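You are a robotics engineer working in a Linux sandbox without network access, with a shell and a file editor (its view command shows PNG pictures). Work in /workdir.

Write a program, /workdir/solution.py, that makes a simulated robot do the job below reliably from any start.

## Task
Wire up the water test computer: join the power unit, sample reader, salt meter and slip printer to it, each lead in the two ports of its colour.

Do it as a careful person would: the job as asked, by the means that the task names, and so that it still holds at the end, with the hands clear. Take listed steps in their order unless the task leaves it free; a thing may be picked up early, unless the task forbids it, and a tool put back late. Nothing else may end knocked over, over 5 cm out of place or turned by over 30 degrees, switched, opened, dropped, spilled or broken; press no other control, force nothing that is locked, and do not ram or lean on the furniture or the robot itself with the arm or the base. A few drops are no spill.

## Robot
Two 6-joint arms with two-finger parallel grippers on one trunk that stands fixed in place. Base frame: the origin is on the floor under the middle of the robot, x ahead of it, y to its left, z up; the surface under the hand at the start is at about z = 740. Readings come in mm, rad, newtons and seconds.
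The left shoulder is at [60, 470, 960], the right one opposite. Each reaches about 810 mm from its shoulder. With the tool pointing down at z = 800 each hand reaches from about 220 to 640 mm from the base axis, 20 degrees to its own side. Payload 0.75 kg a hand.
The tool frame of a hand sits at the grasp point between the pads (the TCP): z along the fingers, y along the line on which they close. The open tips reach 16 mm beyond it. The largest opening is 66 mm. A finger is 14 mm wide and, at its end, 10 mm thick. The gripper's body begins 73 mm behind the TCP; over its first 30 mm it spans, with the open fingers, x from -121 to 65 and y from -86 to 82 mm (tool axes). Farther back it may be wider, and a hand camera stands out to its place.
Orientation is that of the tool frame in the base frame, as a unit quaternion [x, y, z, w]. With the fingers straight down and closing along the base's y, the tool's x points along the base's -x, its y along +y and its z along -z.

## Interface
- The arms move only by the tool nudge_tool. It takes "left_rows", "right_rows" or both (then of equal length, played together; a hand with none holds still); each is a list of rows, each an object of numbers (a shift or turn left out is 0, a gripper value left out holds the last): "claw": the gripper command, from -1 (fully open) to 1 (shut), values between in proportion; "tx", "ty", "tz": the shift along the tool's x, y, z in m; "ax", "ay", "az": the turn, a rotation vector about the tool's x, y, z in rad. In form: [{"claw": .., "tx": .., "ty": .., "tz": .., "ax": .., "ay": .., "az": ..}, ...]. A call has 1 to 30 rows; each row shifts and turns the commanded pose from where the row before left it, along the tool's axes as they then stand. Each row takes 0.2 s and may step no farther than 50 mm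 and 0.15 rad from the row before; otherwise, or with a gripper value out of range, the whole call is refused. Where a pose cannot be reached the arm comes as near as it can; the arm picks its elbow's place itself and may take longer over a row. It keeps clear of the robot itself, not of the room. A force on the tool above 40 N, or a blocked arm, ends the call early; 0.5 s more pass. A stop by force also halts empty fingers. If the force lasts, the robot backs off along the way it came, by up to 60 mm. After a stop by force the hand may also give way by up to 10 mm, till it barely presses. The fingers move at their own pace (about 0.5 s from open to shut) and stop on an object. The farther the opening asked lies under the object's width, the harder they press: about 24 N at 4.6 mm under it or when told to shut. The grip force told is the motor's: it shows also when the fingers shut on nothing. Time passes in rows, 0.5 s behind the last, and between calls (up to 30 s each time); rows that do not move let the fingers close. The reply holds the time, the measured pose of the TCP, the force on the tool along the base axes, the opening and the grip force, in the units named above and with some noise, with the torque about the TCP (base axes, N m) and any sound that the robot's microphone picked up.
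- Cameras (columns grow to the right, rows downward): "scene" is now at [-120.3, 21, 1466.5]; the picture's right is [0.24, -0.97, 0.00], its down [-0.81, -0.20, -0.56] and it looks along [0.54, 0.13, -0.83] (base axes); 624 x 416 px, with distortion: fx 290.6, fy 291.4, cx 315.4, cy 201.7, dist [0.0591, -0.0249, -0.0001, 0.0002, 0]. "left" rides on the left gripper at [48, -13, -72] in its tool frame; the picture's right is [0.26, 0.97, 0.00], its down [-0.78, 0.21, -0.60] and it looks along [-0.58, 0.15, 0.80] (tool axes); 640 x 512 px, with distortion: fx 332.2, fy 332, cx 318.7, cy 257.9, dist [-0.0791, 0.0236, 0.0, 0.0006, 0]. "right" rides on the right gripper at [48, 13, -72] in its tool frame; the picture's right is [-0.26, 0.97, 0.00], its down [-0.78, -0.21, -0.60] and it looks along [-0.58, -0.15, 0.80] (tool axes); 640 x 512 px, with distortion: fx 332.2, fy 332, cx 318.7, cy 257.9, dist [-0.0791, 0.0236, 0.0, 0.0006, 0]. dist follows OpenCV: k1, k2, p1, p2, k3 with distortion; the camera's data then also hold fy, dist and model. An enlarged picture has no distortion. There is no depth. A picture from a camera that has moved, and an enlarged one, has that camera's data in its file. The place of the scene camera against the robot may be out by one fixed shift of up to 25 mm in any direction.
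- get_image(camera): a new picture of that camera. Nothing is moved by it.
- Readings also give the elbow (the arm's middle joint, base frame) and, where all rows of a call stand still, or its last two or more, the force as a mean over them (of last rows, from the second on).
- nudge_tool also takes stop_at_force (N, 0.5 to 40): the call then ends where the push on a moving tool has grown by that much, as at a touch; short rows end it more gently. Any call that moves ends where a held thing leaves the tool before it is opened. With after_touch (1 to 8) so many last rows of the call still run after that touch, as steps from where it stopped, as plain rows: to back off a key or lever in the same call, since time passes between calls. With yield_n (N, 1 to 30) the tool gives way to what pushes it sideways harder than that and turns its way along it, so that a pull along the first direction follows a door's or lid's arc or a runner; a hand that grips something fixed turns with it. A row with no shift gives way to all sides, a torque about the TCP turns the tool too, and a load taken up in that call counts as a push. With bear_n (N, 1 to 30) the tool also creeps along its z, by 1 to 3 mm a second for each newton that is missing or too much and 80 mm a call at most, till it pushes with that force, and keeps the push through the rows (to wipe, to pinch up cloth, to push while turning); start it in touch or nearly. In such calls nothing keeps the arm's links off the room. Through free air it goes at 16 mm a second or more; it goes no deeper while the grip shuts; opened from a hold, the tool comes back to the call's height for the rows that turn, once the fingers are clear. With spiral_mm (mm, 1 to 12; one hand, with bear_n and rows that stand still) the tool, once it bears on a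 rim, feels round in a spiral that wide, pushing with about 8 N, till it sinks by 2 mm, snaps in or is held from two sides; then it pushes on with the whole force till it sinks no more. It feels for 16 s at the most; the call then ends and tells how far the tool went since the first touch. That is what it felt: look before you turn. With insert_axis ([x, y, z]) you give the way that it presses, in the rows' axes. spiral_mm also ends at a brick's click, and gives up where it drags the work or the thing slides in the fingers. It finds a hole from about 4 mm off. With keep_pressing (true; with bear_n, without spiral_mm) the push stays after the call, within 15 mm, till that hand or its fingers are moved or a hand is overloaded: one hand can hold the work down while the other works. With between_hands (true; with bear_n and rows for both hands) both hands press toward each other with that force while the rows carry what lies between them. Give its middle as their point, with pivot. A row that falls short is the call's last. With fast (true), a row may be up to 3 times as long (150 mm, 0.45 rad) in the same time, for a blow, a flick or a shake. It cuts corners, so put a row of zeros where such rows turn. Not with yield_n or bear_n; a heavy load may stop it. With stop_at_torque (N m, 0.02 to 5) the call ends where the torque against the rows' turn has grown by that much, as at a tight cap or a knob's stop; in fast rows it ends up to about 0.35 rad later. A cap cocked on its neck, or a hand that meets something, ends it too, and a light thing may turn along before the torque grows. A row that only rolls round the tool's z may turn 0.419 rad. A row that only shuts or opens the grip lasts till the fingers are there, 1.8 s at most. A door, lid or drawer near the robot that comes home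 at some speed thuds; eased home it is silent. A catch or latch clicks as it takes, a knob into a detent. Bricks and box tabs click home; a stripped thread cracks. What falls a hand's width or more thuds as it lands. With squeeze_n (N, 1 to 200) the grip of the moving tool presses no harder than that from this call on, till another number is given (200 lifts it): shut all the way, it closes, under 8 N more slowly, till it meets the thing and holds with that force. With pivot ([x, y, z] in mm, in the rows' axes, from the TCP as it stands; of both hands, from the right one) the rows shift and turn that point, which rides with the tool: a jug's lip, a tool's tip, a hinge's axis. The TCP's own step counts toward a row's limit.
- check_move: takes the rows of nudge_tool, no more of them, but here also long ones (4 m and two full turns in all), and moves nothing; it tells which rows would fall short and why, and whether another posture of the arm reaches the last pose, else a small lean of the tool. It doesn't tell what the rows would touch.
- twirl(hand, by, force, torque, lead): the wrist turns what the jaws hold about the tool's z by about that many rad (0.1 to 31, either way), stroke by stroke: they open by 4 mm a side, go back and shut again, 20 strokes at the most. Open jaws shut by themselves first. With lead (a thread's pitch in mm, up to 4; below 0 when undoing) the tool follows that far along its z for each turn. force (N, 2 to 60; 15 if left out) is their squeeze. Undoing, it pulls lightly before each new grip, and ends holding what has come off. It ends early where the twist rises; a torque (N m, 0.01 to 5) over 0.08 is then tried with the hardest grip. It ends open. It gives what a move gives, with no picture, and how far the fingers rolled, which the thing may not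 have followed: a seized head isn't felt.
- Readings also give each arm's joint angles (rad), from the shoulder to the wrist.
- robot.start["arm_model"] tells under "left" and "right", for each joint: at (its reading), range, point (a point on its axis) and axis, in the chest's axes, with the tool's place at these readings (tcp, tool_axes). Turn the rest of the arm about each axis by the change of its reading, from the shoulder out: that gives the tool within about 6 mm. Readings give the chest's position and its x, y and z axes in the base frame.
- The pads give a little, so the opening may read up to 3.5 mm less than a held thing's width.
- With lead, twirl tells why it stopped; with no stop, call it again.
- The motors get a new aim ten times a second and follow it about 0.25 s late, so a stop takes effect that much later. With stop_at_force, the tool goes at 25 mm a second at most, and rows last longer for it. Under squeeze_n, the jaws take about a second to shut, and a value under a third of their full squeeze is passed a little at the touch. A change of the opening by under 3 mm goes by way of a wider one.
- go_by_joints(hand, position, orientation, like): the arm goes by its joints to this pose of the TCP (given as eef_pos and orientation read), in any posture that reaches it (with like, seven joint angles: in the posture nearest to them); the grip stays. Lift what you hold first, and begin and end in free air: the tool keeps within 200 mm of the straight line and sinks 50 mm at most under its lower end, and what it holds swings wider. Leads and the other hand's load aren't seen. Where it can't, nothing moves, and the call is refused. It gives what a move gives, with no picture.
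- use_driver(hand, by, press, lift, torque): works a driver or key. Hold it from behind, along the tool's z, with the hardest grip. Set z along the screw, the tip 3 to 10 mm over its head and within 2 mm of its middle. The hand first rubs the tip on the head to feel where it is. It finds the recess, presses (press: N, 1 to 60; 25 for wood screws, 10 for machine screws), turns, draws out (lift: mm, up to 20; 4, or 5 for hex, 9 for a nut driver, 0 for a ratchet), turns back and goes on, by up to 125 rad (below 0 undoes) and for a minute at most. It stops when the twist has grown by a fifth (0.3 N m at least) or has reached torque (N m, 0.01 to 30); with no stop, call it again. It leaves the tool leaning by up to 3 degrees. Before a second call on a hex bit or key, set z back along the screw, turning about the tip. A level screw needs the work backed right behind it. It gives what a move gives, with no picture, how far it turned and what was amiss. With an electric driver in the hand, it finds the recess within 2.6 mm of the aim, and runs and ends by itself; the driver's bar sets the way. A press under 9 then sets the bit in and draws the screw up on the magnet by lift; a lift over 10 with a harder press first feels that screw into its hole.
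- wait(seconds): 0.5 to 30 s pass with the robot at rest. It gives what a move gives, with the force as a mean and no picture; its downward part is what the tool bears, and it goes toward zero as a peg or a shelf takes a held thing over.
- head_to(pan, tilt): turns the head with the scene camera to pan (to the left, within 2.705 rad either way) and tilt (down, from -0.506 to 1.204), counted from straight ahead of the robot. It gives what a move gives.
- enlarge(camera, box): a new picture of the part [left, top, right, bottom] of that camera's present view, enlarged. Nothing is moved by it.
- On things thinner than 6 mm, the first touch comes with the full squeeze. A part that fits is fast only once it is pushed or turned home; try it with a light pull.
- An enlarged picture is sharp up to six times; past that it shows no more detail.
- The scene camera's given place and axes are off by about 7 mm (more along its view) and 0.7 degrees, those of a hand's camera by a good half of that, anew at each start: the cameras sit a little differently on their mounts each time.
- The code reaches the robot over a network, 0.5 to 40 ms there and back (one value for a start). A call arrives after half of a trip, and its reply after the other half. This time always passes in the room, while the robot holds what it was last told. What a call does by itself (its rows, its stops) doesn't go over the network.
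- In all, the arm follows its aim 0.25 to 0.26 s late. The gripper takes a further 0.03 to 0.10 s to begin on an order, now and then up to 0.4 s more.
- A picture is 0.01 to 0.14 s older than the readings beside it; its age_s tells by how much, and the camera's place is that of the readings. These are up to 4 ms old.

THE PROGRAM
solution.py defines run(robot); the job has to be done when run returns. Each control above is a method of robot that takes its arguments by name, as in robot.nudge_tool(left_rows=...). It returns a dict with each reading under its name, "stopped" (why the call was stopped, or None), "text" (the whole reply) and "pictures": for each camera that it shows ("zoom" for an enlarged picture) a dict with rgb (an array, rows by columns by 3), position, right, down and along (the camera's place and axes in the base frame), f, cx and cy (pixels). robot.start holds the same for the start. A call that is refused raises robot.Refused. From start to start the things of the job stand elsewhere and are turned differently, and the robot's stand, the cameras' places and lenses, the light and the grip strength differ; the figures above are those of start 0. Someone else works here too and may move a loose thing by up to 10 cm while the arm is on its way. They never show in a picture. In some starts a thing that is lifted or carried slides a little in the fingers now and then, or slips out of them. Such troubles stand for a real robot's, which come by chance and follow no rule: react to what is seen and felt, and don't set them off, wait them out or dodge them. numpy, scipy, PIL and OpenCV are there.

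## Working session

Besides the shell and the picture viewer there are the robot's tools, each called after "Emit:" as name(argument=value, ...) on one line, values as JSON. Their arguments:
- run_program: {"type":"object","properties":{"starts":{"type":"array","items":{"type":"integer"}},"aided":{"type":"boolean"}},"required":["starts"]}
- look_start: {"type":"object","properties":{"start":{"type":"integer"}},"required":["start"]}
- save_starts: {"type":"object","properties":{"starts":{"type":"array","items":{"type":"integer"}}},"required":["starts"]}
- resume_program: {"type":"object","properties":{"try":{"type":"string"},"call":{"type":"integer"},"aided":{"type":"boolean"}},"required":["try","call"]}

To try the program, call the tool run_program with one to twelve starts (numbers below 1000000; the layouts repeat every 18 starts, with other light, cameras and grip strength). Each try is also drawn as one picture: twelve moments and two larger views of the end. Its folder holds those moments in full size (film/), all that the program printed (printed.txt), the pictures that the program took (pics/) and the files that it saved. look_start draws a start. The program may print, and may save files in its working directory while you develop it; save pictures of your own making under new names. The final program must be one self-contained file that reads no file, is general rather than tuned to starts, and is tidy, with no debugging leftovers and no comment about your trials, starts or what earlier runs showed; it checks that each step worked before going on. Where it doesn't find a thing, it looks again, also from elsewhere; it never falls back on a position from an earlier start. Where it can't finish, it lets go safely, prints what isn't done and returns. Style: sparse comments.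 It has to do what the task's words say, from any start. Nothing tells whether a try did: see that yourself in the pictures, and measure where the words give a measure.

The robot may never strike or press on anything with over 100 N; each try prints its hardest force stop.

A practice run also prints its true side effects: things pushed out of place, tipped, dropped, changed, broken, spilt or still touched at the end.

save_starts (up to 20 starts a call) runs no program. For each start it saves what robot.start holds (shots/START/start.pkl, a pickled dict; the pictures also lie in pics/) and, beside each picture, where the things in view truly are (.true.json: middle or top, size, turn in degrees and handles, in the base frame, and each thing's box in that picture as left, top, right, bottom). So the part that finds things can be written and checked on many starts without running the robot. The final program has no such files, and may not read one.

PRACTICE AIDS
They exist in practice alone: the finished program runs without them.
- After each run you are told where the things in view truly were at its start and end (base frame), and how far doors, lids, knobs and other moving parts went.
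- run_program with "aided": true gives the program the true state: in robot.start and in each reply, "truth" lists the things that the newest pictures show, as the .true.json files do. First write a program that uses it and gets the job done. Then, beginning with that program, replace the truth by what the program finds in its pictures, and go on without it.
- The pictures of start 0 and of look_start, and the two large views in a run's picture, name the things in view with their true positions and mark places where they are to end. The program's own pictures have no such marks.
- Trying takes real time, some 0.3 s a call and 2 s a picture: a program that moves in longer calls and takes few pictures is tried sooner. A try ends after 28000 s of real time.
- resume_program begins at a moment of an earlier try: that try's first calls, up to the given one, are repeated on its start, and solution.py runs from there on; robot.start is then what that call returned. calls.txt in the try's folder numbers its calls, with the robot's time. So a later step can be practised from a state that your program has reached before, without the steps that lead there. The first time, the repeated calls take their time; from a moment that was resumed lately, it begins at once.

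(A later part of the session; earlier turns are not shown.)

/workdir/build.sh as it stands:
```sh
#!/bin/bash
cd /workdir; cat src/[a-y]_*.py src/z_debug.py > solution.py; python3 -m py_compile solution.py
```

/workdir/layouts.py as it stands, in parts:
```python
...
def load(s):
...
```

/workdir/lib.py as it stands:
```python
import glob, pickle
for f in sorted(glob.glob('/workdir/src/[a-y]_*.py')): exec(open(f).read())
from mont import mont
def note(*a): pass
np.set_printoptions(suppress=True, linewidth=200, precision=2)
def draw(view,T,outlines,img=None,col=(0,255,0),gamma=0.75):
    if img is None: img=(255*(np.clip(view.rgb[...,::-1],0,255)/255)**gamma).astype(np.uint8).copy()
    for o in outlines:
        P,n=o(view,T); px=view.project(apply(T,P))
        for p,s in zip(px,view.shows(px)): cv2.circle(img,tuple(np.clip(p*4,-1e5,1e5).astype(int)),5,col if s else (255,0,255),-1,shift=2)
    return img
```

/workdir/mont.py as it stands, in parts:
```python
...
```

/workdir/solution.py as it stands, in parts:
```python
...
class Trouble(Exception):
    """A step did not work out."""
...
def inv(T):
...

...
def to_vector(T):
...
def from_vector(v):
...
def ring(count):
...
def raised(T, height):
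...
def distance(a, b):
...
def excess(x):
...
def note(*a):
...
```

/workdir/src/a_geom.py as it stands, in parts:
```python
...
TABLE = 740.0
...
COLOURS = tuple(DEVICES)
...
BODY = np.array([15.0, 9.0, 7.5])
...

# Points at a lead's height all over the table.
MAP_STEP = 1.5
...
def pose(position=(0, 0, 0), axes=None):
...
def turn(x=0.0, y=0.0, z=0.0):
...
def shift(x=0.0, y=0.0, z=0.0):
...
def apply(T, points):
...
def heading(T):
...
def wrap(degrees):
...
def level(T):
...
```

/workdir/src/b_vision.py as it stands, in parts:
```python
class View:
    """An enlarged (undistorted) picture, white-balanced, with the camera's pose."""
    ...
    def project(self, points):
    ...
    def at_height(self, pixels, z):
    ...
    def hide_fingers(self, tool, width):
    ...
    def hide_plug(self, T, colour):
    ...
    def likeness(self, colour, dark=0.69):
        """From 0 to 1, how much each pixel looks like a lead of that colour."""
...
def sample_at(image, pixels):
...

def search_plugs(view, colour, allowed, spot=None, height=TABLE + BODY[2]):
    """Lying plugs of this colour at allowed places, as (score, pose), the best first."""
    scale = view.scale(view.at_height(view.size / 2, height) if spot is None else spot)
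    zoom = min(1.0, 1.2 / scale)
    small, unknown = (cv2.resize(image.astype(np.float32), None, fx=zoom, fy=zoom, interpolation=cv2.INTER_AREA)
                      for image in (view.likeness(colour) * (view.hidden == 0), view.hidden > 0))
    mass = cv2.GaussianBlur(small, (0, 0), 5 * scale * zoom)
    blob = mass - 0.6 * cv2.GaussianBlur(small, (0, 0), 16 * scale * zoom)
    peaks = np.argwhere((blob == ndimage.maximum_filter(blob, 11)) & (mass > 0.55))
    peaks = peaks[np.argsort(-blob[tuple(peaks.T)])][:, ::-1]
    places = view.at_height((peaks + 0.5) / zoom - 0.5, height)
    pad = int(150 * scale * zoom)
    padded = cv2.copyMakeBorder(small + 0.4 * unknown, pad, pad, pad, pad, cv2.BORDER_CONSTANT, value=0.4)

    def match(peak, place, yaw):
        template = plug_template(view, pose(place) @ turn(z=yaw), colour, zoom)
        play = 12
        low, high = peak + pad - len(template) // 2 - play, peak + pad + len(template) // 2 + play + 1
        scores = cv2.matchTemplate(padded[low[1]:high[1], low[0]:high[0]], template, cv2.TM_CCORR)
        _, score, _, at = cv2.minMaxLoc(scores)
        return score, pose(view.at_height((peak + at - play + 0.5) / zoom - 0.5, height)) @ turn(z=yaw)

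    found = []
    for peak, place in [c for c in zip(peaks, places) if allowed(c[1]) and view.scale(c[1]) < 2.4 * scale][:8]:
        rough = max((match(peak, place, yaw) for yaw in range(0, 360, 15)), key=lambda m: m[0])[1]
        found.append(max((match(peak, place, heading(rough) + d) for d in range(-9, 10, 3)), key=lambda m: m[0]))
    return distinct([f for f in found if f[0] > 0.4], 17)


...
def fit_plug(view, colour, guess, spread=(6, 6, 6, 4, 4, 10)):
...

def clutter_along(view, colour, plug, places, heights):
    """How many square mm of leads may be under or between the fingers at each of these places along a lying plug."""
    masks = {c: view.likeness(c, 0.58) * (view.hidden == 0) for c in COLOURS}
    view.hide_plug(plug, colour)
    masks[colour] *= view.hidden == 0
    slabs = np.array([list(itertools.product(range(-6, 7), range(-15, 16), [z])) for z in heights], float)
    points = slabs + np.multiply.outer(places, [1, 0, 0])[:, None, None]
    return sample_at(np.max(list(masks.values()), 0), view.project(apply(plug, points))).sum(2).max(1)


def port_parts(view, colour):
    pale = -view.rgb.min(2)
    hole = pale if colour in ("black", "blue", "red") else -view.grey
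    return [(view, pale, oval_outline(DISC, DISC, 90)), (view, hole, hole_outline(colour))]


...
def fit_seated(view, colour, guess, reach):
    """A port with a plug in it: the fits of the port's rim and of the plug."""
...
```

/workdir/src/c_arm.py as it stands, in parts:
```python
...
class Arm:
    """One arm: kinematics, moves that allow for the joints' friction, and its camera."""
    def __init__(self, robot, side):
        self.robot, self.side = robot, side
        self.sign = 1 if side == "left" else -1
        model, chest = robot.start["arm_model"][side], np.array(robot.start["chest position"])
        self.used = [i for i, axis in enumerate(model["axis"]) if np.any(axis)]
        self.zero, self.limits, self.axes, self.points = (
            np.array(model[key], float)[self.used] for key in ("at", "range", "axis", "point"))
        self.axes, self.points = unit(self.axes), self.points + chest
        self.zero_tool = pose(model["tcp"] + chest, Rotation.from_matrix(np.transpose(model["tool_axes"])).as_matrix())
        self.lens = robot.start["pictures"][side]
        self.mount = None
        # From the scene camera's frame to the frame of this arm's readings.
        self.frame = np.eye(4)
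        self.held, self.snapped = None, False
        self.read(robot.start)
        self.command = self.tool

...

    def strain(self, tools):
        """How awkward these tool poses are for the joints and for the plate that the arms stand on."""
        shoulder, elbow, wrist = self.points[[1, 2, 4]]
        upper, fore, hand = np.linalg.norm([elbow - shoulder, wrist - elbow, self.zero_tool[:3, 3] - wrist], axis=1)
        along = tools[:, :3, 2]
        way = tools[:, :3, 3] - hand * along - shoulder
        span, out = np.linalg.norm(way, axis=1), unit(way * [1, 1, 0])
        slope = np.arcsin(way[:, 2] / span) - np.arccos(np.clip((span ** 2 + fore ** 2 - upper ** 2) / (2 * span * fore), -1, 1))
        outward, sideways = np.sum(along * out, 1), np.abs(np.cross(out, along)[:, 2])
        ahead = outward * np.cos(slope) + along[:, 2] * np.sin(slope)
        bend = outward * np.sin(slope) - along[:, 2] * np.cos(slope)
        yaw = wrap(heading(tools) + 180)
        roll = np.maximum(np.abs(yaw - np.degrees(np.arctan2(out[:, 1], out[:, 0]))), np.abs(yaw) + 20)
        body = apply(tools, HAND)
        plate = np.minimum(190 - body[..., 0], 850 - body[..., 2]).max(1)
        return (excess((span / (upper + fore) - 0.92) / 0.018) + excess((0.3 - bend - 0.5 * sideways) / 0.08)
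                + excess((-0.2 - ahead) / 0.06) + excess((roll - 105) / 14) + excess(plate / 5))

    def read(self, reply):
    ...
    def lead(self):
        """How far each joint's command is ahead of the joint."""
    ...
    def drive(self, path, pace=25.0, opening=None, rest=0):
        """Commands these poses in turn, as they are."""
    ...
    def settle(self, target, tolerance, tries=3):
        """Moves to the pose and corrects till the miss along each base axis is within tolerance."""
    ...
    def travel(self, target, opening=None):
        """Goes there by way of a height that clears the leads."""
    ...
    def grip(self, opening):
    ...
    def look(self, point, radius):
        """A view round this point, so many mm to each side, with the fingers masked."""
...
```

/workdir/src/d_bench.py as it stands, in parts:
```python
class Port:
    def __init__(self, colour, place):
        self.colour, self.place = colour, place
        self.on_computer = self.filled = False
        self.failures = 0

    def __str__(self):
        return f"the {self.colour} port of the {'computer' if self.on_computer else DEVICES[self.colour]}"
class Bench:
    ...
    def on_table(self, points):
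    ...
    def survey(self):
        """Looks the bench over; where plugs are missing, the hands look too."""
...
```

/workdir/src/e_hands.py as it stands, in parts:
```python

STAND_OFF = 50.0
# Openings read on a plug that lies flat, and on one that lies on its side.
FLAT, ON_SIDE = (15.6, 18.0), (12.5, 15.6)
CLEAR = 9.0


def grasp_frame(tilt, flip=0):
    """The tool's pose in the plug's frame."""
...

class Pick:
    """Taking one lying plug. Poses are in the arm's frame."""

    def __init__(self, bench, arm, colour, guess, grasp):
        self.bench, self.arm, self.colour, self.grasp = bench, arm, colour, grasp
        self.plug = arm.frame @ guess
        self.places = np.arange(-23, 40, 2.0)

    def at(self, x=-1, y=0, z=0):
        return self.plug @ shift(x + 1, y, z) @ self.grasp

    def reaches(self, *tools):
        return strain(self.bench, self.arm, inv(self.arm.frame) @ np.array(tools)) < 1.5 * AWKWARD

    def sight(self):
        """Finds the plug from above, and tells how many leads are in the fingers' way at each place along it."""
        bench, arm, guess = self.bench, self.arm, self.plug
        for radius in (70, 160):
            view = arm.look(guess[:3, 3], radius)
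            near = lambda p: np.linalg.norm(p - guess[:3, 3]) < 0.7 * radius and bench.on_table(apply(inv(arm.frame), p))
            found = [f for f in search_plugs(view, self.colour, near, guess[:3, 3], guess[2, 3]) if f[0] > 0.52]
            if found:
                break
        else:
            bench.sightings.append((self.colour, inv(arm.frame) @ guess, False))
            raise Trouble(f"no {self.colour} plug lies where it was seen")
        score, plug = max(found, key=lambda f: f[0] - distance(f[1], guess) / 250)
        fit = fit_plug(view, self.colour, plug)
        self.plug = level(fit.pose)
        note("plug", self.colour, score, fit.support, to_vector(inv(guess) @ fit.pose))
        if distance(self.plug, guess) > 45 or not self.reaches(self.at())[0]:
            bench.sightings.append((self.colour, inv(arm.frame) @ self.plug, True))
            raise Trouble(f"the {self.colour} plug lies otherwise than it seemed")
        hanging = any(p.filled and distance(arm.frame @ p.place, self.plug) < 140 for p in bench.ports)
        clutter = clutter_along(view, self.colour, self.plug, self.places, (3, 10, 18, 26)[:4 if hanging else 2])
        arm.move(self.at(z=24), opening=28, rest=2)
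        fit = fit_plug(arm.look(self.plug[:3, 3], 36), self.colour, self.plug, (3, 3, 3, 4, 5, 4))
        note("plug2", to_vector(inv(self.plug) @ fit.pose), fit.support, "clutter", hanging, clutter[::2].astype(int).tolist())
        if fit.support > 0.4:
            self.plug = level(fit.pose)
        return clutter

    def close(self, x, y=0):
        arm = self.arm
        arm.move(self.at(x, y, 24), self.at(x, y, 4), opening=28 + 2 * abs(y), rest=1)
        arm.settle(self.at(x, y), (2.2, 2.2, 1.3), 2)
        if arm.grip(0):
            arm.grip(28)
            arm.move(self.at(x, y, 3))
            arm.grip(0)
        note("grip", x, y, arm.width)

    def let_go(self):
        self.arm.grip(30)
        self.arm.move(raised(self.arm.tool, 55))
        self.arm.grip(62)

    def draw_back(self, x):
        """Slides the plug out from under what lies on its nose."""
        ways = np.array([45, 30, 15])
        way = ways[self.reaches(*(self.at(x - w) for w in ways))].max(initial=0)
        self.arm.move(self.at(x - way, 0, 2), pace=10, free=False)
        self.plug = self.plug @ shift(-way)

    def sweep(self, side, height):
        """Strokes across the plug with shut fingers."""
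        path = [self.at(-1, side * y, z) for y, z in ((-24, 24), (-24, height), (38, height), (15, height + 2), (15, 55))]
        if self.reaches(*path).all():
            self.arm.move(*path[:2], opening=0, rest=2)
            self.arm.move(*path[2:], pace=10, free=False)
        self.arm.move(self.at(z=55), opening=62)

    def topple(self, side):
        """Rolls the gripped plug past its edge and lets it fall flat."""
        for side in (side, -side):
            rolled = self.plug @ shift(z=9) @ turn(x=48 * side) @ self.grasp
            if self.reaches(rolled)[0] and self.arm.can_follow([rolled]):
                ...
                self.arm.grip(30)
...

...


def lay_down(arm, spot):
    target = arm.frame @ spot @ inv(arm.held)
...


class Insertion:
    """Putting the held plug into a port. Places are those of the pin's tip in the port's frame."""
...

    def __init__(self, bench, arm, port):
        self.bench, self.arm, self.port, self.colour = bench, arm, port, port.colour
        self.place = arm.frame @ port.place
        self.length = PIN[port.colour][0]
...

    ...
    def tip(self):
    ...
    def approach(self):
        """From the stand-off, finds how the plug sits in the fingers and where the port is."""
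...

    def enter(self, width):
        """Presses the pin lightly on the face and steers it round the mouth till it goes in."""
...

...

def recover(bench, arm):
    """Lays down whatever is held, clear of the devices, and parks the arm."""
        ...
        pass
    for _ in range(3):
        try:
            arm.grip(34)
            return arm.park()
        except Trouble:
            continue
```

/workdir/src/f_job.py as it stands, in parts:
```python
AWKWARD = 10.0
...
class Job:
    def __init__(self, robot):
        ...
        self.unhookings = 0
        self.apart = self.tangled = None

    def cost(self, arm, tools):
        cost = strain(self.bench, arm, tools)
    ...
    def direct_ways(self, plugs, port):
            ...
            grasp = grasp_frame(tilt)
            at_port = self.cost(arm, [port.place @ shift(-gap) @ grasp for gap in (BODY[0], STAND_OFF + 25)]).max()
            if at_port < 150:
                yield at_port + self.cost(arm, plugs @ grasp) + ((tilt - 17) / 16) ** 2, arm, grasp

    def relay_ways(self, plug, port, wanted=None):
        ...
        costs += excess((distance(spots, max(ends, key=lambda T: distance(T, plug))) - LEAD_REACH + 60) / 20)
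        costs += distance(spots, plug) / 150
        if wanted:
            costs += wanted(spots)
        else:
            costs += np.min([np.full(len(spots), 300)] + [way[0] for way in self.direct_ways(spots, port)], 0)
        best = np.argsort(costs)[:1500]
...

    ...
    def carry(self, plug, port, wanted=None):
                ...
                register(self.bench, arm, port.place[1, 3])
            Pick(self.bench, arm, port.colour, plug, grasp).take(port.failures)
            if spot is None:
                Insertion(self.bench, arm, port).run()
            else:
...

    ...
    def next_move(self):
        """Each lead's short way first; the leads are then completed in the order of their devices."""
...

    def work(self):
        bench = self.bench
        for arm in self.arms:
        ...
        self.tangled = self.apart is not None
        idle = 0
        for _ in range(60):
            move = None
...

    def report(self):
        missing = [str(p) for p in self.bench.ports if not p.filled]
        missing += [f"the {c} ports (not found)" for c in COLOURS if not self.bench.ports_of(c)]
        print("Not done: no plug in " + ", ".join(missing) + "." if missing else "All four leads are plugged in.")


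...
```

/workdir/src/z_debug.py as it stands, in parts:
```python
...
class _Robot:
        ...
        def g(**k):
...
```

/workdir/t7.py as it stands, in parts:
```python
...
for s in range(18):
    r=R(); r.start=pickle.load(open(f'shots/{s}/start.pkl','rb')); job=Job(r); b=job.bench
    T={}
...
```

View /workdir/v/m.png

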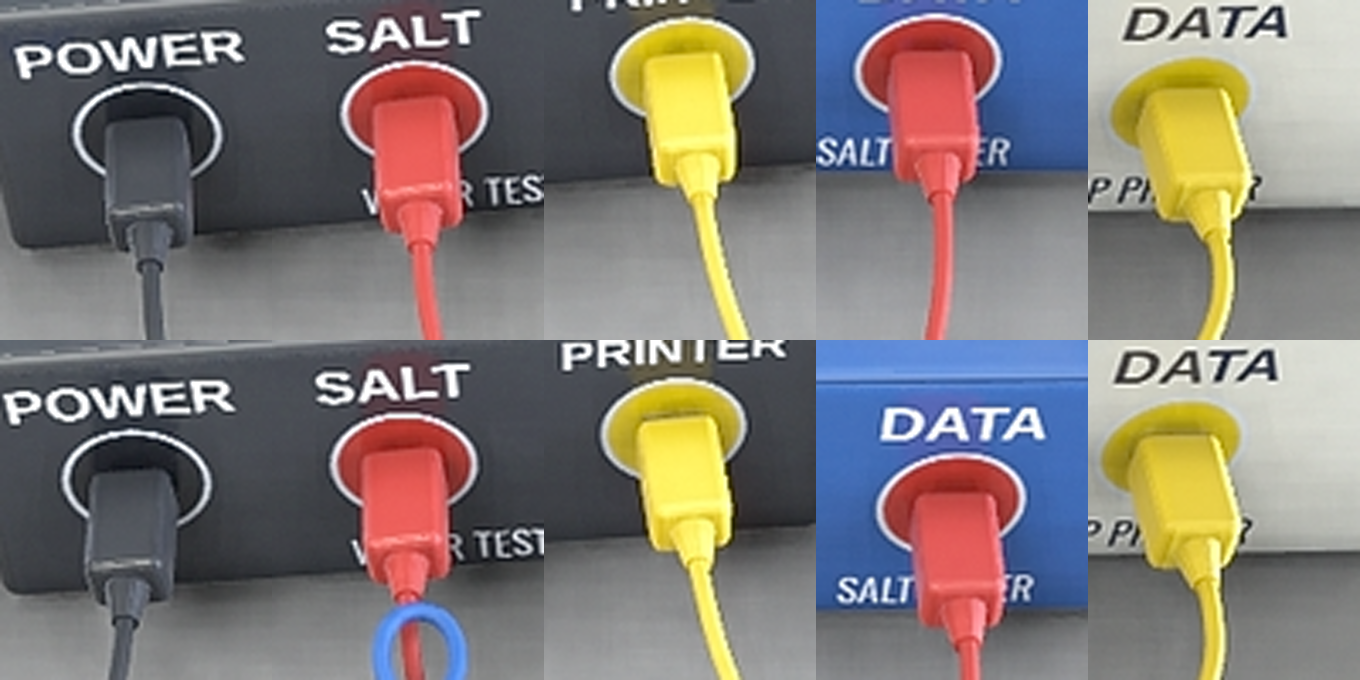

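```bash
cd /workdir; cat > j7.py <<'E'
from layouts import *
class R: Refused=Exception
D=pickle.load(open('runs/016_start9/rec.pkl','rb')); r=R(); r.start=pickle.load(open('shots/9/start.pkl','rb'))
A={s:Arm(r,s) for s in ('left','right')}
def span(a,T):
    sh,el,wr=a.points[[1,2,4]]; u,f,h=np.linalg.norm([el-sh,wr-el,a.zero_tool[:3,3]-wr],axis=1)
    return np.linalg.norm(T[:3,3]-h*T[:3,2]-sh)/(u+f)
for e in D['rec']:
    if e['n'] in (84,120,157,190,267,268,282,395,396,433,589,591,592,604,605,622,635,982,983):
        print(e['n'],e['side'],'span %.3f'%span(A[e['side']],e['tool']),'F %.0f'%np.linalg.norm(e['force']),'moved',e['tool'][:3,3]-e['tool0'][:3,3],'asked',e['command'][:3,3]-e['tool0'][:3,3] if not e['stopped'] else 'STOP',len(e['rows']))
for s in range(18):
    ports,_,_=load(s); r.start=pickle.load(open(f'shots/{s}/start.pkl','rb')); A=[Arm(r,k) for k in ('left','right')]
    mid=lambda c: min(ports[c],key=lambda T:abs(T[1,3]-ports['blue'][0][1,3]))
    print(s,' | '.join(' '.join('%.2f'%min(span(a,shift(12)@mid(c)@shift(-15)@grasp_frame(t)) for a in A) for t in (20,32,44)) for c in ('red','blue','yellow')))
E
python3 j7.py
```

```text
84 left span 0.837 F 27 moved [0.3 0.1 0. ] asked [ 6.14  0.21 -0.68] 3
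120 right span 0.883 F 28 moved [1.4 0.4 0.1] asked [ 5.43 -1.19 -1.48] 3
157 left span 0.768 F 24 moved [0.6 0.2 0.3] asked [ 4.24  1.01 -1.12] 3
190 left span 0.740 F 23 moved [2.9 0.2 0. ] asked [ 7.42 -1.46 -0.78] 4
267 right span 0.949 F 33 moved [0.2 0.1 0.1] asked [ 5.37  0.26 -0.09] 3
268 right span 0.949 F 14 moved [0.  0.1 0. ] asked [ 5.39 -1.13  0.51] 3
282 right span 0.952 F 35 moved [ 1.6  0.4 -0.1] asked [ 5.34 -0.03 -0.88] 3
395 left span 0.875 F 30 moved [1.7 0.1 0. ] asked [ 7.34  0.58 -0.89] 4
396 left span 0.876 F 30 moved [ 2.3  0.4 -0.2] asked [ 6.73  0.32 -0.75] 3
433 right span 0.742 F 23 moved [2.9 0.  0. ] asked [ 7.74 -1.48  0.12] 4
589 left span 0.962 F 38 moved [ 1.4  0.2 -0.3] asked [ 5.05 -0.92  0.48] 15
591 left span 0.964 F 2 moved [0.7 0.1 0. ] asked STOP 4
592 left span 0.949 F 29 moved [-10.6  -0.7   1.8] asked [-9.69 -4.96 18.42] 8
604 left span 0.962 F 15 moved [0.7 0.9 0.2] asked STOP 15
605 left span 0.947 F 28 moved [-6.7 -0.8  0.9] asked [-5.24 -4.74 18.13] 7
622 left span 0.963 F 2 moved [0.3 0.1 0.1] asked STOP 13
635 left span 0.962 F 3 moved [-0.8  0.5 -0.2] asked STOP 17
982 left span 0.905 F 35 moved [ 1.   0.  -0.3] asked [ 5.46 -0.84 -1.46] 3
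983 left span 0.906 F 36 moved [1.2 0.1 0. ] asked [ 5.46 -0.81 -1.31] 3
0 0.91 0.87 0.83 | 0.99 0.94 0.91 | 0.96 0.91 0.88
1 0.79 0.74 0.70 | 0.86 0.82 0.78 | 0.94 0.90 0.87
2 0.90 0.86 0.83 | 0.93 0.89 0.86 | 0.85 0.81 0.77
3 0.97 0.93 0.90 | 0.89 0.85 0.82 | 0.82 0.77 0.73
4 0.90 0.86 0.83 | 0.99 0.95 0.92 | 0.94 0.89 0.85
5 0.91 0.87 0.84 | 0.99 0.95 0.92 | 0.94 0.90 0.86
6 0.91 0.87 0.84 | 1.00 0.96 0.92 | 0.93 0.88 0.84
7 0.87 0.84 0.81 | 0.87 0.84 0.81 | 0.79 0.75 0.72
8 0.92 0.88 0.86 | 0.91 0.86 0.83 | 0.83 0.78 0.75
9 0.91 0.86 0.83 | 0.99 0.94 0.91 | 1.05 1.00 0.96
10 0.97 0.93 0.89 | 0.97 0.93 0.89 | 0.90 0.85 0.81
11 0.88 0.84 0.80 | 0.96 0.92 0.88 | 0.94 0.90 0.86
12 0.97 0.93 0.89 | 0.90 0.85 0.81 | 0.84 0.78 0.74
13 0.91 0.87 0.84 | 0.92 0.88 0.85 | 0.84 0.80 0.76
14 0.84 0.78 0.74 | 0.90 0.85 0.82 | 0.98 0.93 0.89
15 0.85 0.80 0.76 | 0.92 0.88 0.84 | 1.00 0.96 0.92
16 0.89 0.84 0.81 | 0.97 0.93 0.90 | 0.93 0.89 0.85
17 0.84 0.79 0.75 | 0.91 0.86 0.83 | 0.99 0.94 0.91
```

```bash
cd /workdir; cp -r src old/src_v3; python3 - <<'E'
import re
s=open('src/b_vision.py').read()
a=s.index('def clutter_along'); b=s.index('def port_parts')
s=s[:a]+'''def lead_shadow(view, colour, plug):
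    """For each point of AROUND a lying plug, whether this view leaves room for a lead there."""
    unseen = view.hidden > 0
    masks = {c: view.likeness(c, 0.58) for c in COLOURS}
    view.hide_plug(plug, colour)
    masks[colour] *= view.hidden == 0
    image = np.pad(np.maximum(np.max(list(masks.values()), 0), unseen), 1, constant_values=1)
    view.hidden = unseen.astype(np.uint8)
    return sample_at(image, view.project(apply(plug, AROUND)) + 1)


'''+s[b:]
s=s.replace('''def search_plugs(view, colour, allowed, spot=None, height=TABLE + BODY[2]):
    """Lying plugs of this colour at allowed places, as (score, pose), the best first."""
    scale = view.scale(view.at_height(view.size / 2, height) if spot is None else spot)
''','''def search_plugs(view, colour, allowed, guess=None):
    """Lying plugs of this colour at allowed places, as (score, pose), the best first."""
    height = TABLE + BODY[2] if guess is None else guess[2, 3]
    scale = view.scale(view.at_height(view.size / 2, height) if guess is None else guess[:3, 3])
''')
s=s.replace('''        _, score, _, at = cv2.minMaxLoc(scores)
''','''        _, score, _, at = cv2.minMaxLoc(scores)
        if guess is not None and abs(wrap(yaw - heading(guess))) > 90:
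            score -= 0.08
''')
open('src/b_vision.py','w').write(s)
s=open('src/a_geom.py').read()
s=s.replace('''# Points at a lead's height''','''# Points round a lying plug that the fingers may pass, by (x, y, z) in its frame.
AROUND = np.stack(np.meshgrid(np.arange(-30, 40.0), np.arange(-14, 15), np.arange(0, 31, 5), indexing="ij"), -1)

# Points at a lead's height''')
open('src/a_geom.py','w').write(s)
E
cat > t10.py <<'E'
from lib import *
import re,sys
def lv(run,n):
    d=pickle.load(open(f'runs/{run}/dbg/{n:03d}.pkl','rb')); v=View(d['pic'],d['camera']); v.hide_fingers(d['tool'],d['width']); return v,d
run='016_start9'
for n,c in ((60,'blue'),(62,'blue'),(67,'blue'),(42,'yellow'),(44,'yellow'),(46,'yellow'),(75,'red'),(77,'red'),(87,'yellow'),(18,'red'),(26,'blue'),(9,'black'),(34,'black'),(110,'blue')):
    v,d=lv(run,n); T=d['tool']; tip=apply(T,[0,0,16]); g=pose(tip-[0,0,52.5])@turn(z=heading(T)+180)
    f=search_plugs(v,c,lambda p:np.linalg.norm(p-g[:3,3])<50,g); P=level(fit_plug(v,c,f[0][1]).pose)
    v2,_=lv(run,n+1); P2=level(fit_plug(v2,c,P,(3,3,3,4,5,4)).pose)
    a,b=lead_shadow(v,c,P),lead_shadow(v2,c,P2)
    for nm,o in (('one',a),('two',np.minimum(a,b))):
        cl=ndimage.uniform_filter1d(o.sum(1),13,0).max(1)*13
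        print(n,c,nm,cl[7:63:4].astype(int))
E
python3 t10.py
```

```text
60 blue one [63 56 55 53 48 42 41 39 42 46 48 50 57 44]
60 blue two [14 19 29 32 38 39 39 35 36 45 40 43 39 37]
62 blue one [72 71 71 69 67 65 60 52 23  0  0  0  0  0]
62 blue two [29 35 45 48 51 56 47 39 21  0  0  0  0  0]
67 blue one [96 92 90 91 79 69 56 50 48 35 17  3  0  0]
67 blue two [74 84 85 73 60 49 40 38 34 27 15  3  0  0]
42 yellow one [10 10 12 10 26 42 48 46 40 38 36 33 27 26]
42 yellow two [ 7  9 11 10 25 34 37 38 36 35 36 33 27 25]
44 yellow one [12 34 48 58 55 52 49 46 42 39 33 30 25 25]
44 yellow two [ 8 17 27 32 39 41 46 43 40 32 28 22 19 25]
46 yellow one [13 14 13 10 10  8  5  3  1 22 38 46 39 42]
46 yellow two [ 7  9 10  9  9  8  5  2  0  2 16 24 30 25]
75 red one [ 1  3 28 32 46 47 48 43 39 36 34 31 14  0]
75 red two [ 1  1 14 21 26 34 39 34 34 27 20 13  5  0]
77 red one [ 16  15  17  22  23  22  17   9   2  13  47  85 114 118]
77 red two [  8   6   8  11  11  11   8   3   0  13  47  85 114 118]
87 yellow one [ 11  12  14   9  17  30  33  37  41  44 146 246 318 330]
87 yellow two [  5   9  11   8   4   1   3   5   9  38 136 236 310 330]
18 red one [19 19 19 16 17 17 14  8  3  0  0  0  0  0]
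18 red two [6 6 5 1 2 1 0 0 0 0 0 0 0 0]
26 blue one [ 8 11 12 12 14 15 13  9  4  0  0  0  0  0]
26 blue two [5 5 7 5 8 8 5 3 1 0 0 0 0 0]
9 black one [9 9 8 4 5 5 3 1 0 0 0 0 0 6]
9 black two [7 7 5 0 0 0 0 0 0 0 0 0 0 6]
34 black one [1 2 1 1 1 1 0 0 0 0 0 0 0 0]
34 black two [1 1 1 0 1 1 0 0 0 0 0 0 0 0]
110 blue one [37 30 23 16 18 18 13  7  1  0  0  0  0  0]
110 blue two [27 24 19 16 17 16 11  6  1  0  0  0  0  0]
```

```bash
cd /workdir; python3 - <<'E'
s=open('src/e_hands.py').read()
a=s.index('class Pick:'); b=s.index('def lay_down')
s=s[:a]+'''class Pick:
    """Taking one plug. Poses are in the arm's frame."""

    def __init__(self, bench, arm, colour, guess, grasp):
        self.bench, self.arm, self.colour, self.plug, self.grasp = bench, arm, colour, guess, grasp

    def at(self, x=-1, y=0, z=0):
        return self.plug @ shift(x + 1, y, z) @ self.grasp

    def reaches(self, *tools):
        return strain(self.bench, self.arm, inv(self.arm.frame) @ np.array(tools)) < 1.5 * AWKWARD

    def sight(self):
        """Finds the plug from above, and tells how many square mm of leads are in the fingers' way along it."""
        bench, arm, guess = self.bench, self.arm, self.plug
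        for radius in (70, 160):
            view = arm.look(guess[:3, 3], radius)
            near = lambda p: np.linalg.norm(p - guess[:3, 3]) < 0.7 * radius and bench.on_table(apply(inv(arm.frame), p))
            found = [f for f in search_plugs(view, self.colour, near, guess) if f[0] > 0.5]
            if found:
                break
        else:
            bench.sightings.append((self.colour, inv(arm.frame) @ guess, False))
            raise Trouble(f"no {self.colour} plug lies where it was seen")
        score, plug = max(found, key=lambda f: f[0] - distance(f[1], guess) / 250)
        fit = fit_plug(view, self.colour, plug)
        self.plug = level(fit.pose)
        note("plug", self.colour, score, fit.support, to_vector(inv(guess) @ fit.pose))
        if distance(self.plug, guess) > 45 or abs(heading(inv(guess) @ self.plug)) > 70 or not self.reaches(self.at())[0]:
            bench.sightings.append((self.colour, inv(arm.frame) @ self.plug, True))
            raise Trouble(f"the {self.colour} plug lies otherwise than it seemed")
        shadow = lead_shadow(view, self.colour, self.plug)
        arm.move(self.at(z=24), opening=OPENING, rest=2)
        view = arm.look(self.plug[:3, 3], 42)
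        fit = fit_plug(view, self.colour, self.plug, (3, 3, 3, 4, 5, 4))
        if fit.support > 0.4:
            self.plug = level(fit.pose)
        shadow = np.minimum(shadow, lead_shadow(view, self.colour, self.plug))
        clutter = 13 * ndimage.uniform_filter1d(shadow.sum(1), 13, 0).max(1)
        note("plug2", to_vector(inv(self.plug) @ fit.pose), fit.support, "clutter", clutter[7:63:4].astype(int).tolist())
        return np.interp(PLACES, AROUND[:, 0, 0, 0], clutter)

    def close(self, x, y=0):
        arm = self.arm
        arm.move(self.at(x, y, 24), self.at(x, y, 4), opening=OPENING + 2 * abs(y), rest=1)
        arm.settle(self.at(x, y), (2.2, 2.2, 1.3), 2)
        if arm.grip(0):
            arm.grip(OPENING)
            arm.move(self.at(x, y, 3))
            arm.grip(0)
        note("grip", x, y, arm.width)

    def hold(self):
        """The pads have centred the plug and squared it up."""
        off = to_vector(self.grasp @ inv(self.arm.tool) @ self.plug)
        self.arm.held = inv(self.grasp) @ from_vector(off * [1, 0, 1, 0, 1, 0])

    def let_go(self):
        self.arm.grip(30)
        self.arm.move(raised(self.arm.tool, 55))
        self.arm.grip(62)

    def draw_back(self, x, veer=0):
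        """Slides the gripped plug out from under what lies on it."""
        ends = [self.plug @ shift(-45 * share, 30 * veer * share) @ turn(z=-25 * veer * share) for share in (1, 0.7, 0.4)]
        tool = shift(x + 1, 0, 2) @ self.grasp
        self.plug = next((end for end in ends if self.reaches(end @ tool)[0]), self.plug)
        self.arm.move(self.plug @ tool, pace=10, free=False)

    def topple(self, side):
        """Pushes a plug that lies on its side over by its upper edge."""
        self.arm.grip(40)
        self.arm.move(self.at(z=7), rest=1)
        self.arm.move(self.at(y=28 * side, z=7), pace=6, free=False)
        self.arm.move(self.at(y=20 * side, z=10), self.at(z=55))
        self.arm.grip(62)

    def take(self, luck):
        arm, askew, shunned = self.arm, 0, np.zeros(len(PLACES))
        arm.travel(self.at(z=55), opening=62)
        for attempt in range(7):
            clutter = self.sight()
            side = (-1) ** (attempt + luck)
            cost = np.maximum(clutter - CLEAR, 0) + np.abs(PLACES + 1) / 8 + 4 * (PLACES < -7) + shunned
            best = np.argmin(cost + 1000 * ((PLACES > 5) | ~self.reaches(*(self.at(x) for x in PLACES))))
            x = PLACES[best]
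            self.close(x, 6 * side * askew)
            flat, beset = FLAT[0] <= arm.width < FLAT[1], clutter[best] > 3 * CLEAR
            askew = int(arm.width > FLAT[1] and clutter[best] < CLEAR)
            if flat and x >= -7 and not (beset and attempt < 3):
                self.hold()
                self.bench.sightings = [s for s in self.bench.sightings if s[0] != self.colour]
                if clutter[PLACES > x].max() > 1.5 * CLEAR:
                    self.draw_back(x)
                return
            if x >= -7 and ON_SIDE[0] < arm.width < ON_SIDE[1]:
                note("TOPPLE")
                self.topple(side)
                continue
            if 3 < arm.width < FLAT[1] or attempt > 1:
                note("TOW")
                self.draw_back(x, side * (beset or attempt > 1))
                shunned[:] = 0
            else:
                shunned += 12 * (np.abs(PLACES - x) < 5)
            self.let_go()
        raise Trouble(f"the fingers did not close cleanly on the {self.colour} plug")


'''+s[b:]
s=s.replace('''CLEAR = 9.0
''','''OPENING = 27
# Places along a plug at which to grip it, and the square mm of leads there that count as none.
PLACES = np.arange(-23, 32, 2.0)
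CLEAR = 10.0
''')
a=s.index('    def enter(self'); b=s.index('def recover')
s=s[:a]+'''    def push(self, x, y, z):
        """A stretched arm's own friction may trip the force stop, which does no harm here."""
        try:
            self.arm.move(self.at(x, y, z), pace=2, rest=2, free=False)
        except Trouble:
            if self.arm.held is None:
                raise

    def enter(self, width):
        """Presses the pin lightly on the face and steers it round the mouth till it goes in."""
        trim = np.zeros(2)
        for step, aim in enumerate(np.vstack([[(0, 0.2)] * 4, width * ring(7)[[2, 4, 6, 1, 3, 5, 0]]])):
            x, *across = self.tip()
            if x > self.ENTERED:
                return True
            trim = np.clip(0.7 * trim + 0.6 * (aim - across), -3, 3) if step else np.array([0, 0.5])
            self.push(max(x + 2.3, self.TOUCH + 1.3), *(aim + trim))
            note("enter", self.tip(), self.arm.force)
        return self.tip()[0] > self.ENTERED

    def seat(self):
        """Pushes on along the hole till the plug has snapped in and is home, and never much farther."""
        arm, stalls, after = self.arm, 0, 0
        while stalls < 5 and after < 2:
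            x, *across = self.tip()
            if x > self.length + 5 + 2 * arm.snapped or after and x > self.length + 2.5:
                break
            if stalls and not arm.snapped:
                across = 0.5 * np.array(across) + 0.9 * ring(3)[stalls % 3]
            after += arm.snapped
            self.push(min(x + 4.5 + 0.4 * stalls, max(self.length + 4, x + 3)), *across)
            note("seat", self.tip(), arm.force, arm.snapped)
            stalls += self.tip()[0] < x + 0.8 and not arm.snapped

    def release(self):
        arm = self.arm
        self.port.filled = True
        arm.drive([arm.tool])
        arm.grip(30)
        arm.move(raised(arm.tool, 45))

    def run(self):
        arm = self.arm
        arm.snapped = False
        self.approach()
        for attempt in range(4):
            for x in (-22, -8, -1):
                arm.move(self.at(x, 0, 0.3), pace=8, rest=2)
                self.sight()
            if self.enter(0.7 + 0.4 * attempt):
                self.sight()
                if self.tip()[0] > self.ENTERED - 1.3:
                    self.seat()
            if arm.snapped:
                drift = self.place[:3, 3] - (arm.frame @ self.port.place)[:3, 3]
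                arm.frame = pose(np.clip(drift / 2, -3, 3)) @ arm.frame
                self.port.insertion = self
                return self.release()
            note("BACK OUT")
            self.push(-6, *self.tip()[1:])
        raise Trouble(f"the plug did not snap into {self.port}")

    def inspect(self):
        """Looks whether the plug is still home, and presses it home if it is not."""
        arm = self.arm
        for attempt in range(3):
            plug = self.place @ shift(-BODY[0])
            arm.travel(raised(plug @ self.grasp, 50), opening=62)
            for radius, reach in ((45, 10), (90, 45)):
                rim, fit = fit_seated(arm.look(plug[:3, 3], radius), self.colour, self.place, reach)
                if rim.support > 0.45:
                    break
            else:
                raise Trouble(f"{self.port} is not where it was")
            gap = -(inv(rim.pose) @ fit.pose)[0, 3] - BODY[0]
            note("inspect", str(self.port), "gap", gap, rim.support, rim.count, fit.support, to_vector(inv(self.place) @ rim.pose), to_vector(inv(rim.pose) @ fit.pose)[1:])
            self.place = pose(rim.pose[:3, 3], self.place[:3, :3])
            if gap < HOME_GAP or attempt == 2:
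                return gap < HOME_GAP
            pick = Pick(self.bench, arm, self.colour, self.place @ shift(-BODY[0] - min(gap, 8)), self.grasp)
            pick.close(-1 + 3 * attempt)
            if not FLAT[0] <= arm.width < FLAT[1] + 0.5:
                pick.let_go()
                continue
            self.port.filled = arm.snapped = False
            pick.hold()
            self.seat()
            self.release()


'''+s[b:]
s=s.replace('''    def __init__(self, bench, arm, port):
        self.bench, self.arm, self.port, self.colour = bench, arm, port, port.colour
''','''    def __init__(self, bench, arm, port, grasp):
        self.bench, self.arm, self.port, self.colour, self.grasp = bench, arm, port, port.colour, grasp
''')
s=s.replace('''STAND_OFF = 50.0
''','''STAND_OFF = 50.0
HOME_GAP = 1.8
''')
open('src/e_hands.py','w').write(s)

s=open('src/c_arm.py').read()
s=s.replace('''    def strain(self, tools):
        """How awkward these tool poses are for the joints and for the plate that the arms stand on."""
        shoulder, elbow, wrist = self.points[[1, 2, 4]]
        upper, fore, hand = np.linalg.norm([elbow - shoulder, wrist - elbow, self.zero_tool[:3, 3] - wrist], axis=1)
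        along = tools[:, :3, 2]
        way = tools[:, :3, 3] - hand * along - shoulder
''','''    def strain(self, tools, stretch=0.92):
        """How awkward these tool poses are for the joints and for the plate that the arms stand on."""
        shoulder, elbow, wrist = self.points[[1, 2, 4]]
        upper, fore, hand = np.linalg.norm([elbow - shoulder, wrist - elbow, self.zero_tool[:3, 3] - wrist], axis=1)
        along = tools[:, :3, 2]
        way = tools[:, :3, 3] - hand * along - shoulder
''').replace("(tools, stretch=0.92)","(tools)").replace("def strain(self, tools, stretch=0.92)","def strain(self, tools)")
s=s.replace('''        shoulder, elbow, wrist = self.points[[1, 2, 4]]
        upper, fore, hand = np.linalg.norm([elbow - shoulder, wrist - elbow, self.zero_tool[:3, 3] - wrist], axis=1)
        along = tools[:, :3, 2]
        way = tools[:, :3, 3] - hand * along - shoulder
''','''        upper, fore, hand = self.links
        along = tools[:, :3, 2]
        way = tools[:, :3, 3] - hand * along - self.points[1]
''')
s=s.replace('''        self.lens = robot''','''        self.links = np.linalg.norm(np.diff([*self.points[[1, 2, 4]], self.zero_tool[:3, 3]], axis=0), axis=1)
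        self.lens = robot''')
s=s.replace('''    def strain(self, tools):''','''    def stretch(self, tools):
        """The wrist's distance from the shoulder, as a share of the most that it can be."""
        wrist = tools[..., :3, 3] - self.links[2] * tools[..., :3, 2]
        return np.linalg.norm(wrist - self.points[1], axis=-1) / self.links[:2].sum()

    def strain(self, tools):''')
s=s.replace("excess((span / (upper + fore) - 0.92) / 0.018)","excess((self.stretch(tools) - 0.92) / 0.018)")
open('src/c_arm.py','w').write(s)

s=open('src/d_bench.py').read()
s=s.replace('''        self.failures = 0
''','''        self.failures = 0
        self.insertion = None
''')
open('src/d_bench.py','w').write(s)

s=open('src/f_job.py').read()
s=s.replace('''            at_port = self.cost(arm, [port.place @ shift(-gap) @ grasp for gap in (BODY[0], STAND_OFF + 25)]).max()
''','''            tools = [port.place @ shift(-gap) @ grasp for gap in (BODY[0], STAND_OFF + 25)]
            at_port = self.cost(arm, tools).max() + excess((arm.stretch(arm.frame @ tools[0]) - 0.85) / 0.035)
''')
s=s.replace('''        costs += distance(spots, plug) / 150
''','''        costs += distance(spots, plug) / 150
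        # A plug stays as it is laid only if it points away from its lead.
        trail = apply(inv(plug @ shift(-130)), spots[:, :3, 3])
        costs += excess((np.abs(wrap(np.degrees(np.arctan2(trail[:, 1], trail[:, 0])) + heading(plug) - heading(spots))) - 30) / 25)
''')
s=s.replace("Pick(self.bench, arm, port.colour, plug, grasp)","Pick(self.bench, arm, port.colour, arm.frame @ plug, grasp)")
s=s.replace("Insertion(self.bench, arm, port).run()","Insertion(self.bench, arm, port, grasp).run()")
a=s.index('        idle = 0\n'); b=s.index('    def report')
s=s[:a]+'''        for _ in range(3):
            self.plug_in()
            if self.inspect():
                return

'''+s[b:]
s=s.replace('''    def work(self):
''','''    def plug_in(self):
        bench, idle = self.bench, 0
        for _ in range(60):
            move = None
            try:
                bench.survey()
                move = self.next_move()
                if move:
                    self.carry(*move)
            except Trouble as trouble:
                print(f"Trouble: {trouble}.")
                if move:
                    move[1].failures += 1
                else:
                    for arm in self.arms:
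                        recover(bench, arm)
                continue
            idle = 0 if move else idle + 1
            if idle > 2 or idle and all(p.filled for p in bench.ports):
                return

    def inspect(self):
        """Goes over all plugs that are in, since a tug on a lead loosens a plug without a sound."""
        self.doubtful = []
        for arm in self.arms:
            for port in sorted(self.bench.ports, key=lambda p: arm.sign * p.place[1, 3]):
                try:
                    if port.filled and port.insertion.arm is arm and not port.insertion.inspect():
                        self.doubtful.append(port)
                except Trouble as trouble:
                    print(f"Trouble: {trouble}.")
                    self.doubtful.append(port)
                    recover(self.bench, arm)
            recover(self.bench, arm)
        return not self.doubtful

    def work(self):
''')
s=s.replace('''        self.apart = self.tangled = None
''','''        self.apart = self.tangled = None
        self.doubtful = []
''')
s=s.replace("for p in self.bench.ports if not p.filled]\n        missing +=","for p in self.bench.ports if not p.filled or p in self.doubtful]\n        missing +=").replace("no plug in","no plug is surely home in")
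open('src/f_job.py','w').write(s)
E
./build.sh; python3 -c "
import ast;ast.parse(open('solution.py').read())"; python3 t7.py
```

```text
 0 l20:0.0  l14:0.1  | l20:30.3 l14:0.3  | r20:0.0  *l20:0   | r20:0.0  *r32:0   |
 1 l20:0.0  l14:0.5  | l14:1.2  l14:0.8  | r26:1.1  *l20:0   | r20:0.0  l32:2.2  |
 2 l26:0.5  l14:0.1  | l32:9.5  l14:4.1  | r14:1.8  r38:15.7 | r20:0.0  r20:0.0  |
 3 l32:1.2  l26:0.3  | *r20:0   l20:0.0  | *r32:0   r20:19.4 | r14:0.5  r20:0.0  |
 4 l20:0.0  l20:0.6  | l26:20.7 l20:0.1  | r20:2.4  *l20:0   | r20:0.0  r38:1.8  |
 5 l20:0.0  *l20:0   | l32:12.5 l14:1.9  | r20:2.2  *l20:0   | r20:0.0  r32:1.8  |
 6 l20:0.0  l20:4.3  | l38:8.1  l14:0.2  | r14:0.6  *l20:0   | r20:0.0  r38:2.7  |
 7 l14:0.1  l14:0.2  | l38:4.1  l20:0.0  | *r20:0   *l20:0   | *r20:0   r14:9.6  |
 8 l20:0.0  l20:8.5  | *r20:0   l14:0.5  | r14:0.5  r26:17.6 | r20:1.5  r20:0.0  |
 9 l20:0.0  l20:0.0  | l32:10.3 l14:0.6  | r20:0.5  *l20:0   | r20:0.0  *r44:2   |
10 l26:0.4  l20:0.6  | *r32:0   l14:0.1  | r14:1.4  *l32:0   | r20:0.0  r26:0.4  |
11 l20:0.0  l14:0.1  | l14:21.6 l14:0.4  | r20:1.7  *l20:0   | r20:0.0  r38:4.8  |
12 l26:4.2  l20:0.0  | r38:5.1  l20:0.0  | r20:1.2  r32:5.1  | r20:0.1  r20:0.0  |
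13 l20:0.0  l20:2.2  | l32:14.2 l14:2.4  | r20:0.0  r44:8.5  | r20:0.2  *r20:0   |
14 l20:0.0  l14:0.1  | l26:0.7  l14:0.6  | r26:9.0  *l20:0   | r20:0.0  l38:3.8  |
15 l38:11.1 l14:0.1  | l14:6.9  l14:2.6  | r20:0.1  *l20:0   | r20:0.0  l44:6.7  |
16 l20:0.0  l14:0.1  | l26:9.5  l14:0.1  | r20:10.0 *l20:0   | r20:0.0  r38:1.9  |
17 l20:0.0  l20:0.1  | l20:1.8  l14:2.5  | r20:0.0  l44:6.2  | r20:0.0  l38:5.0  |
```

Emit:
run_program(starts=[2,33])

```text
start 2: the program ran to its end; ended at 1015 s after 779 calls; force stops 1, the hardest at 40 N; side effects: none; picture: runs/017_start2/film.png
truly, at the start (base frame, mm): blue lead middle [210.0, 312.0, 743.0]; blue plug middle [324.0, 399.0, 747.0], turned -85.0 degrees; blue plug middle [336.0, 246.0, 747.0], turned -85.0 degrees; black lead middle [239.0, 22.0, 744.0]; black plug middle [367.0, 87.0, 747.0], turned -96.0 degrees; black plug middle [351.0, -66.0, 747.0], turned -95.0 degrees; yellow lead middle [255.0, -72.0, 743.0]; yellow plug middle [388.0, -16.0, 747.0], turned -99.0 degrees; yellow plug middle [363.0, -168.0, 747.0], turned -99.0 degrees; red lead middle [249.0, -307.0, 743.0]; red plug middle [370.0, -227.0, 747.0], turned -89.0 degrees; red plug middle [373.0, -381.0, 747.0], turned -89.0 degrees; salt meter middle [528.0, -221.0, 780.0], turned -93.0 degrees; test computer middle [552.0, 9.0, 877.0], turned -90.0 degrees; sample reader middle [543.0, 245.0, 791.0], turned -87.0 degrees; slip printer middle [536.0, -376.0, 805.0], turned -95.0 degrees
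truly, at the end (base frame, mm): blue lead middle [362.0, 132.0, 758.0]; blue plug middle [453.0, 240.0, 780.0], turned -87.0 degrees; blue plug middle [462.0, -23.0, 780.0], turned -90.0 degrees; black lead middle [376.0, 214.0, 768.0]; black plug middle [446.0, 400.0, 779.0], turned -79.0 degrees; black plug middle [459.0, 101.0, 779.0], turned -89.0 degrees; yellow lead middle [373.0, -258.0, 760.0]; yellow plug middle [463.0, -85.0, 780.0], turned -88.0 degrees; yellow plug middle [443.0, -424.0, 780.0], turned -76.0 degrees; red lead middle [378.0, -139.0, 760.0]; red plug middle [464.0, 39.0, 780.0], turned -89.0 degrees; red plug middle [434.0, -300.0, 780.0], turned -64.0 degrees; reagent tablet box middle [300.0, 690.0, 748.0], turned 7.0 degrees; slip printer middle [529.0, -403.0, 805.0], turned -76.0 degrees; power unit middle [535.0, 416.0, 783.0], turned -80.0 degrees; salt meter middle [513.0, -261.0, 780.0], turned -63.0 degrees
truly, parts that move: white mailer right inner wall turns from 90 (shut) to 0 (open) degrees: 0 at the start, 0 to 0 on the way, 0 at the end
Trouble: the plug did not snap into the yellow port of the computer.
Trouble: the red port of the salt meter is not where it was.
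Trouble: the yellow port of the slip printer is not where it was.
Trouble: the red port of the salt meter is not where it was.
Trouble: the yellow port of the slip printer is not where it was.
Trouble: the red port of the salt meter is not where it was.
Trouble: the yellow port of the slip printer is not where it was.
Not done: no plug is surely home in the red port of the salt meter, the yellow port of the slip printer.

start 33: the program ran to its end; ended at 562 s after 441 calls; force stops 0; side effects: none; picture: runs/017_start33/film.png
truly, at the start (base frame, mm): blue lead middle [248.0, 426.0, 742.0]; blue plug middle [376.0, 490.0, 747.0], turned -96.0 degrees; blue plug middle [360.0, 337.0, 747.0], turned -96.0 degrees; black lead middle [336.0, 28.0, 743.0]; black plug middle [414.0, 151.0, 747.0], turned -66.0 degrees; black plug middle [475.0, 10.0, 747.0], turned -67.0 degrees; yellow lead middle [285.0, 17.0, 744.0]; yellow plug middle [422.0, 68.0, 747.0], turned -100.0 degrees; yellow plug middle [390.0, -77.0, 747.0], turned -99.0 degrees; red lead middle [332.0, -165.0, 743.0]; red plug middle [468.0, -116.0, 747.0], turned -102.0 degrees; red plug middle [436.0, -266.0, 747.0], turned -102.0 degrees; salt meter middle [605.0, -122.0, 780.0], turned -90.0 degrees; test computer middle [597.0, 96.0, 877.0], turned -90.0 degrees; slip printer middle [598.0, -278.0, 805.0], turned -96.0 degrees; sample reader middle [600.0, 328.0, 791.0], turned -93.0 degrees
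truly, at the end (base frame, mm): blue lead middle [413.0, 224.0, 758.0]; blue plug middle [510.0, 332.0, 780.0], turned -93.0 degrees; blue plug middle [506.0, 65.0, 780.0], turned -92.0 degrees; black lead middle [411.0, 306.0, 760.0]; black plug middle [498.0, 473.0, 780.0], turned -86.0 degrees; black plug middle [507.0, 189.0, 779.0], turned -89.0 degrees; yellow lead middle [403.0, -124.0, 757.0]; yellow plug middle [507.0, 3.0, 780.0], turned -90.0 degrees; yellow plug middle [510.0, -268.0, 780.0], turned -96.0 degrees; red lead middle [405.0, -1.0, 756.0]; red plug middle [509.0, 127.0, 780.0], turned -90.0 degrees; red plug middle [517.0, -122.0, 780.0], turned -90.0 degrees; power unit middle [588.0, 478.0, 783.0], turned -87.0 degrees; reagent tablet box middle [350.0, 790.0, 748.0], turned 7.0 degrees; sample reader middle [600.0, 328.0, 791.0], turned -93.0 degrees; slip printer middle [598.0, -278.0, 805.0], turned -96.0 degrees
All four leads are plugged in.
```

```bash
cd /workdir; ls -la --time-style=full-iso runs/017*/film.png runs/017*/solution.py
```

```text
-rw-r--r-- 1 agent agent 1263384 1970-01-01 00:00:00.000000000 +0000 runs/017_start2/film.png
-rw-r--r-- 1 agent agent   73725 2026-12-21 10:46:28.088480116 +0000 runs/017_start2/solution.py
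-rw-r--r-- 1 agent agent 1184681 1970-01-01 00:00:00.000000000 +0000 runs/017_start33/film.png
-rw-r--r-- 1 agent agent   73725 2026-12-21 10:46:26.901460991 +0000 runs/017_start33/solution.py
```

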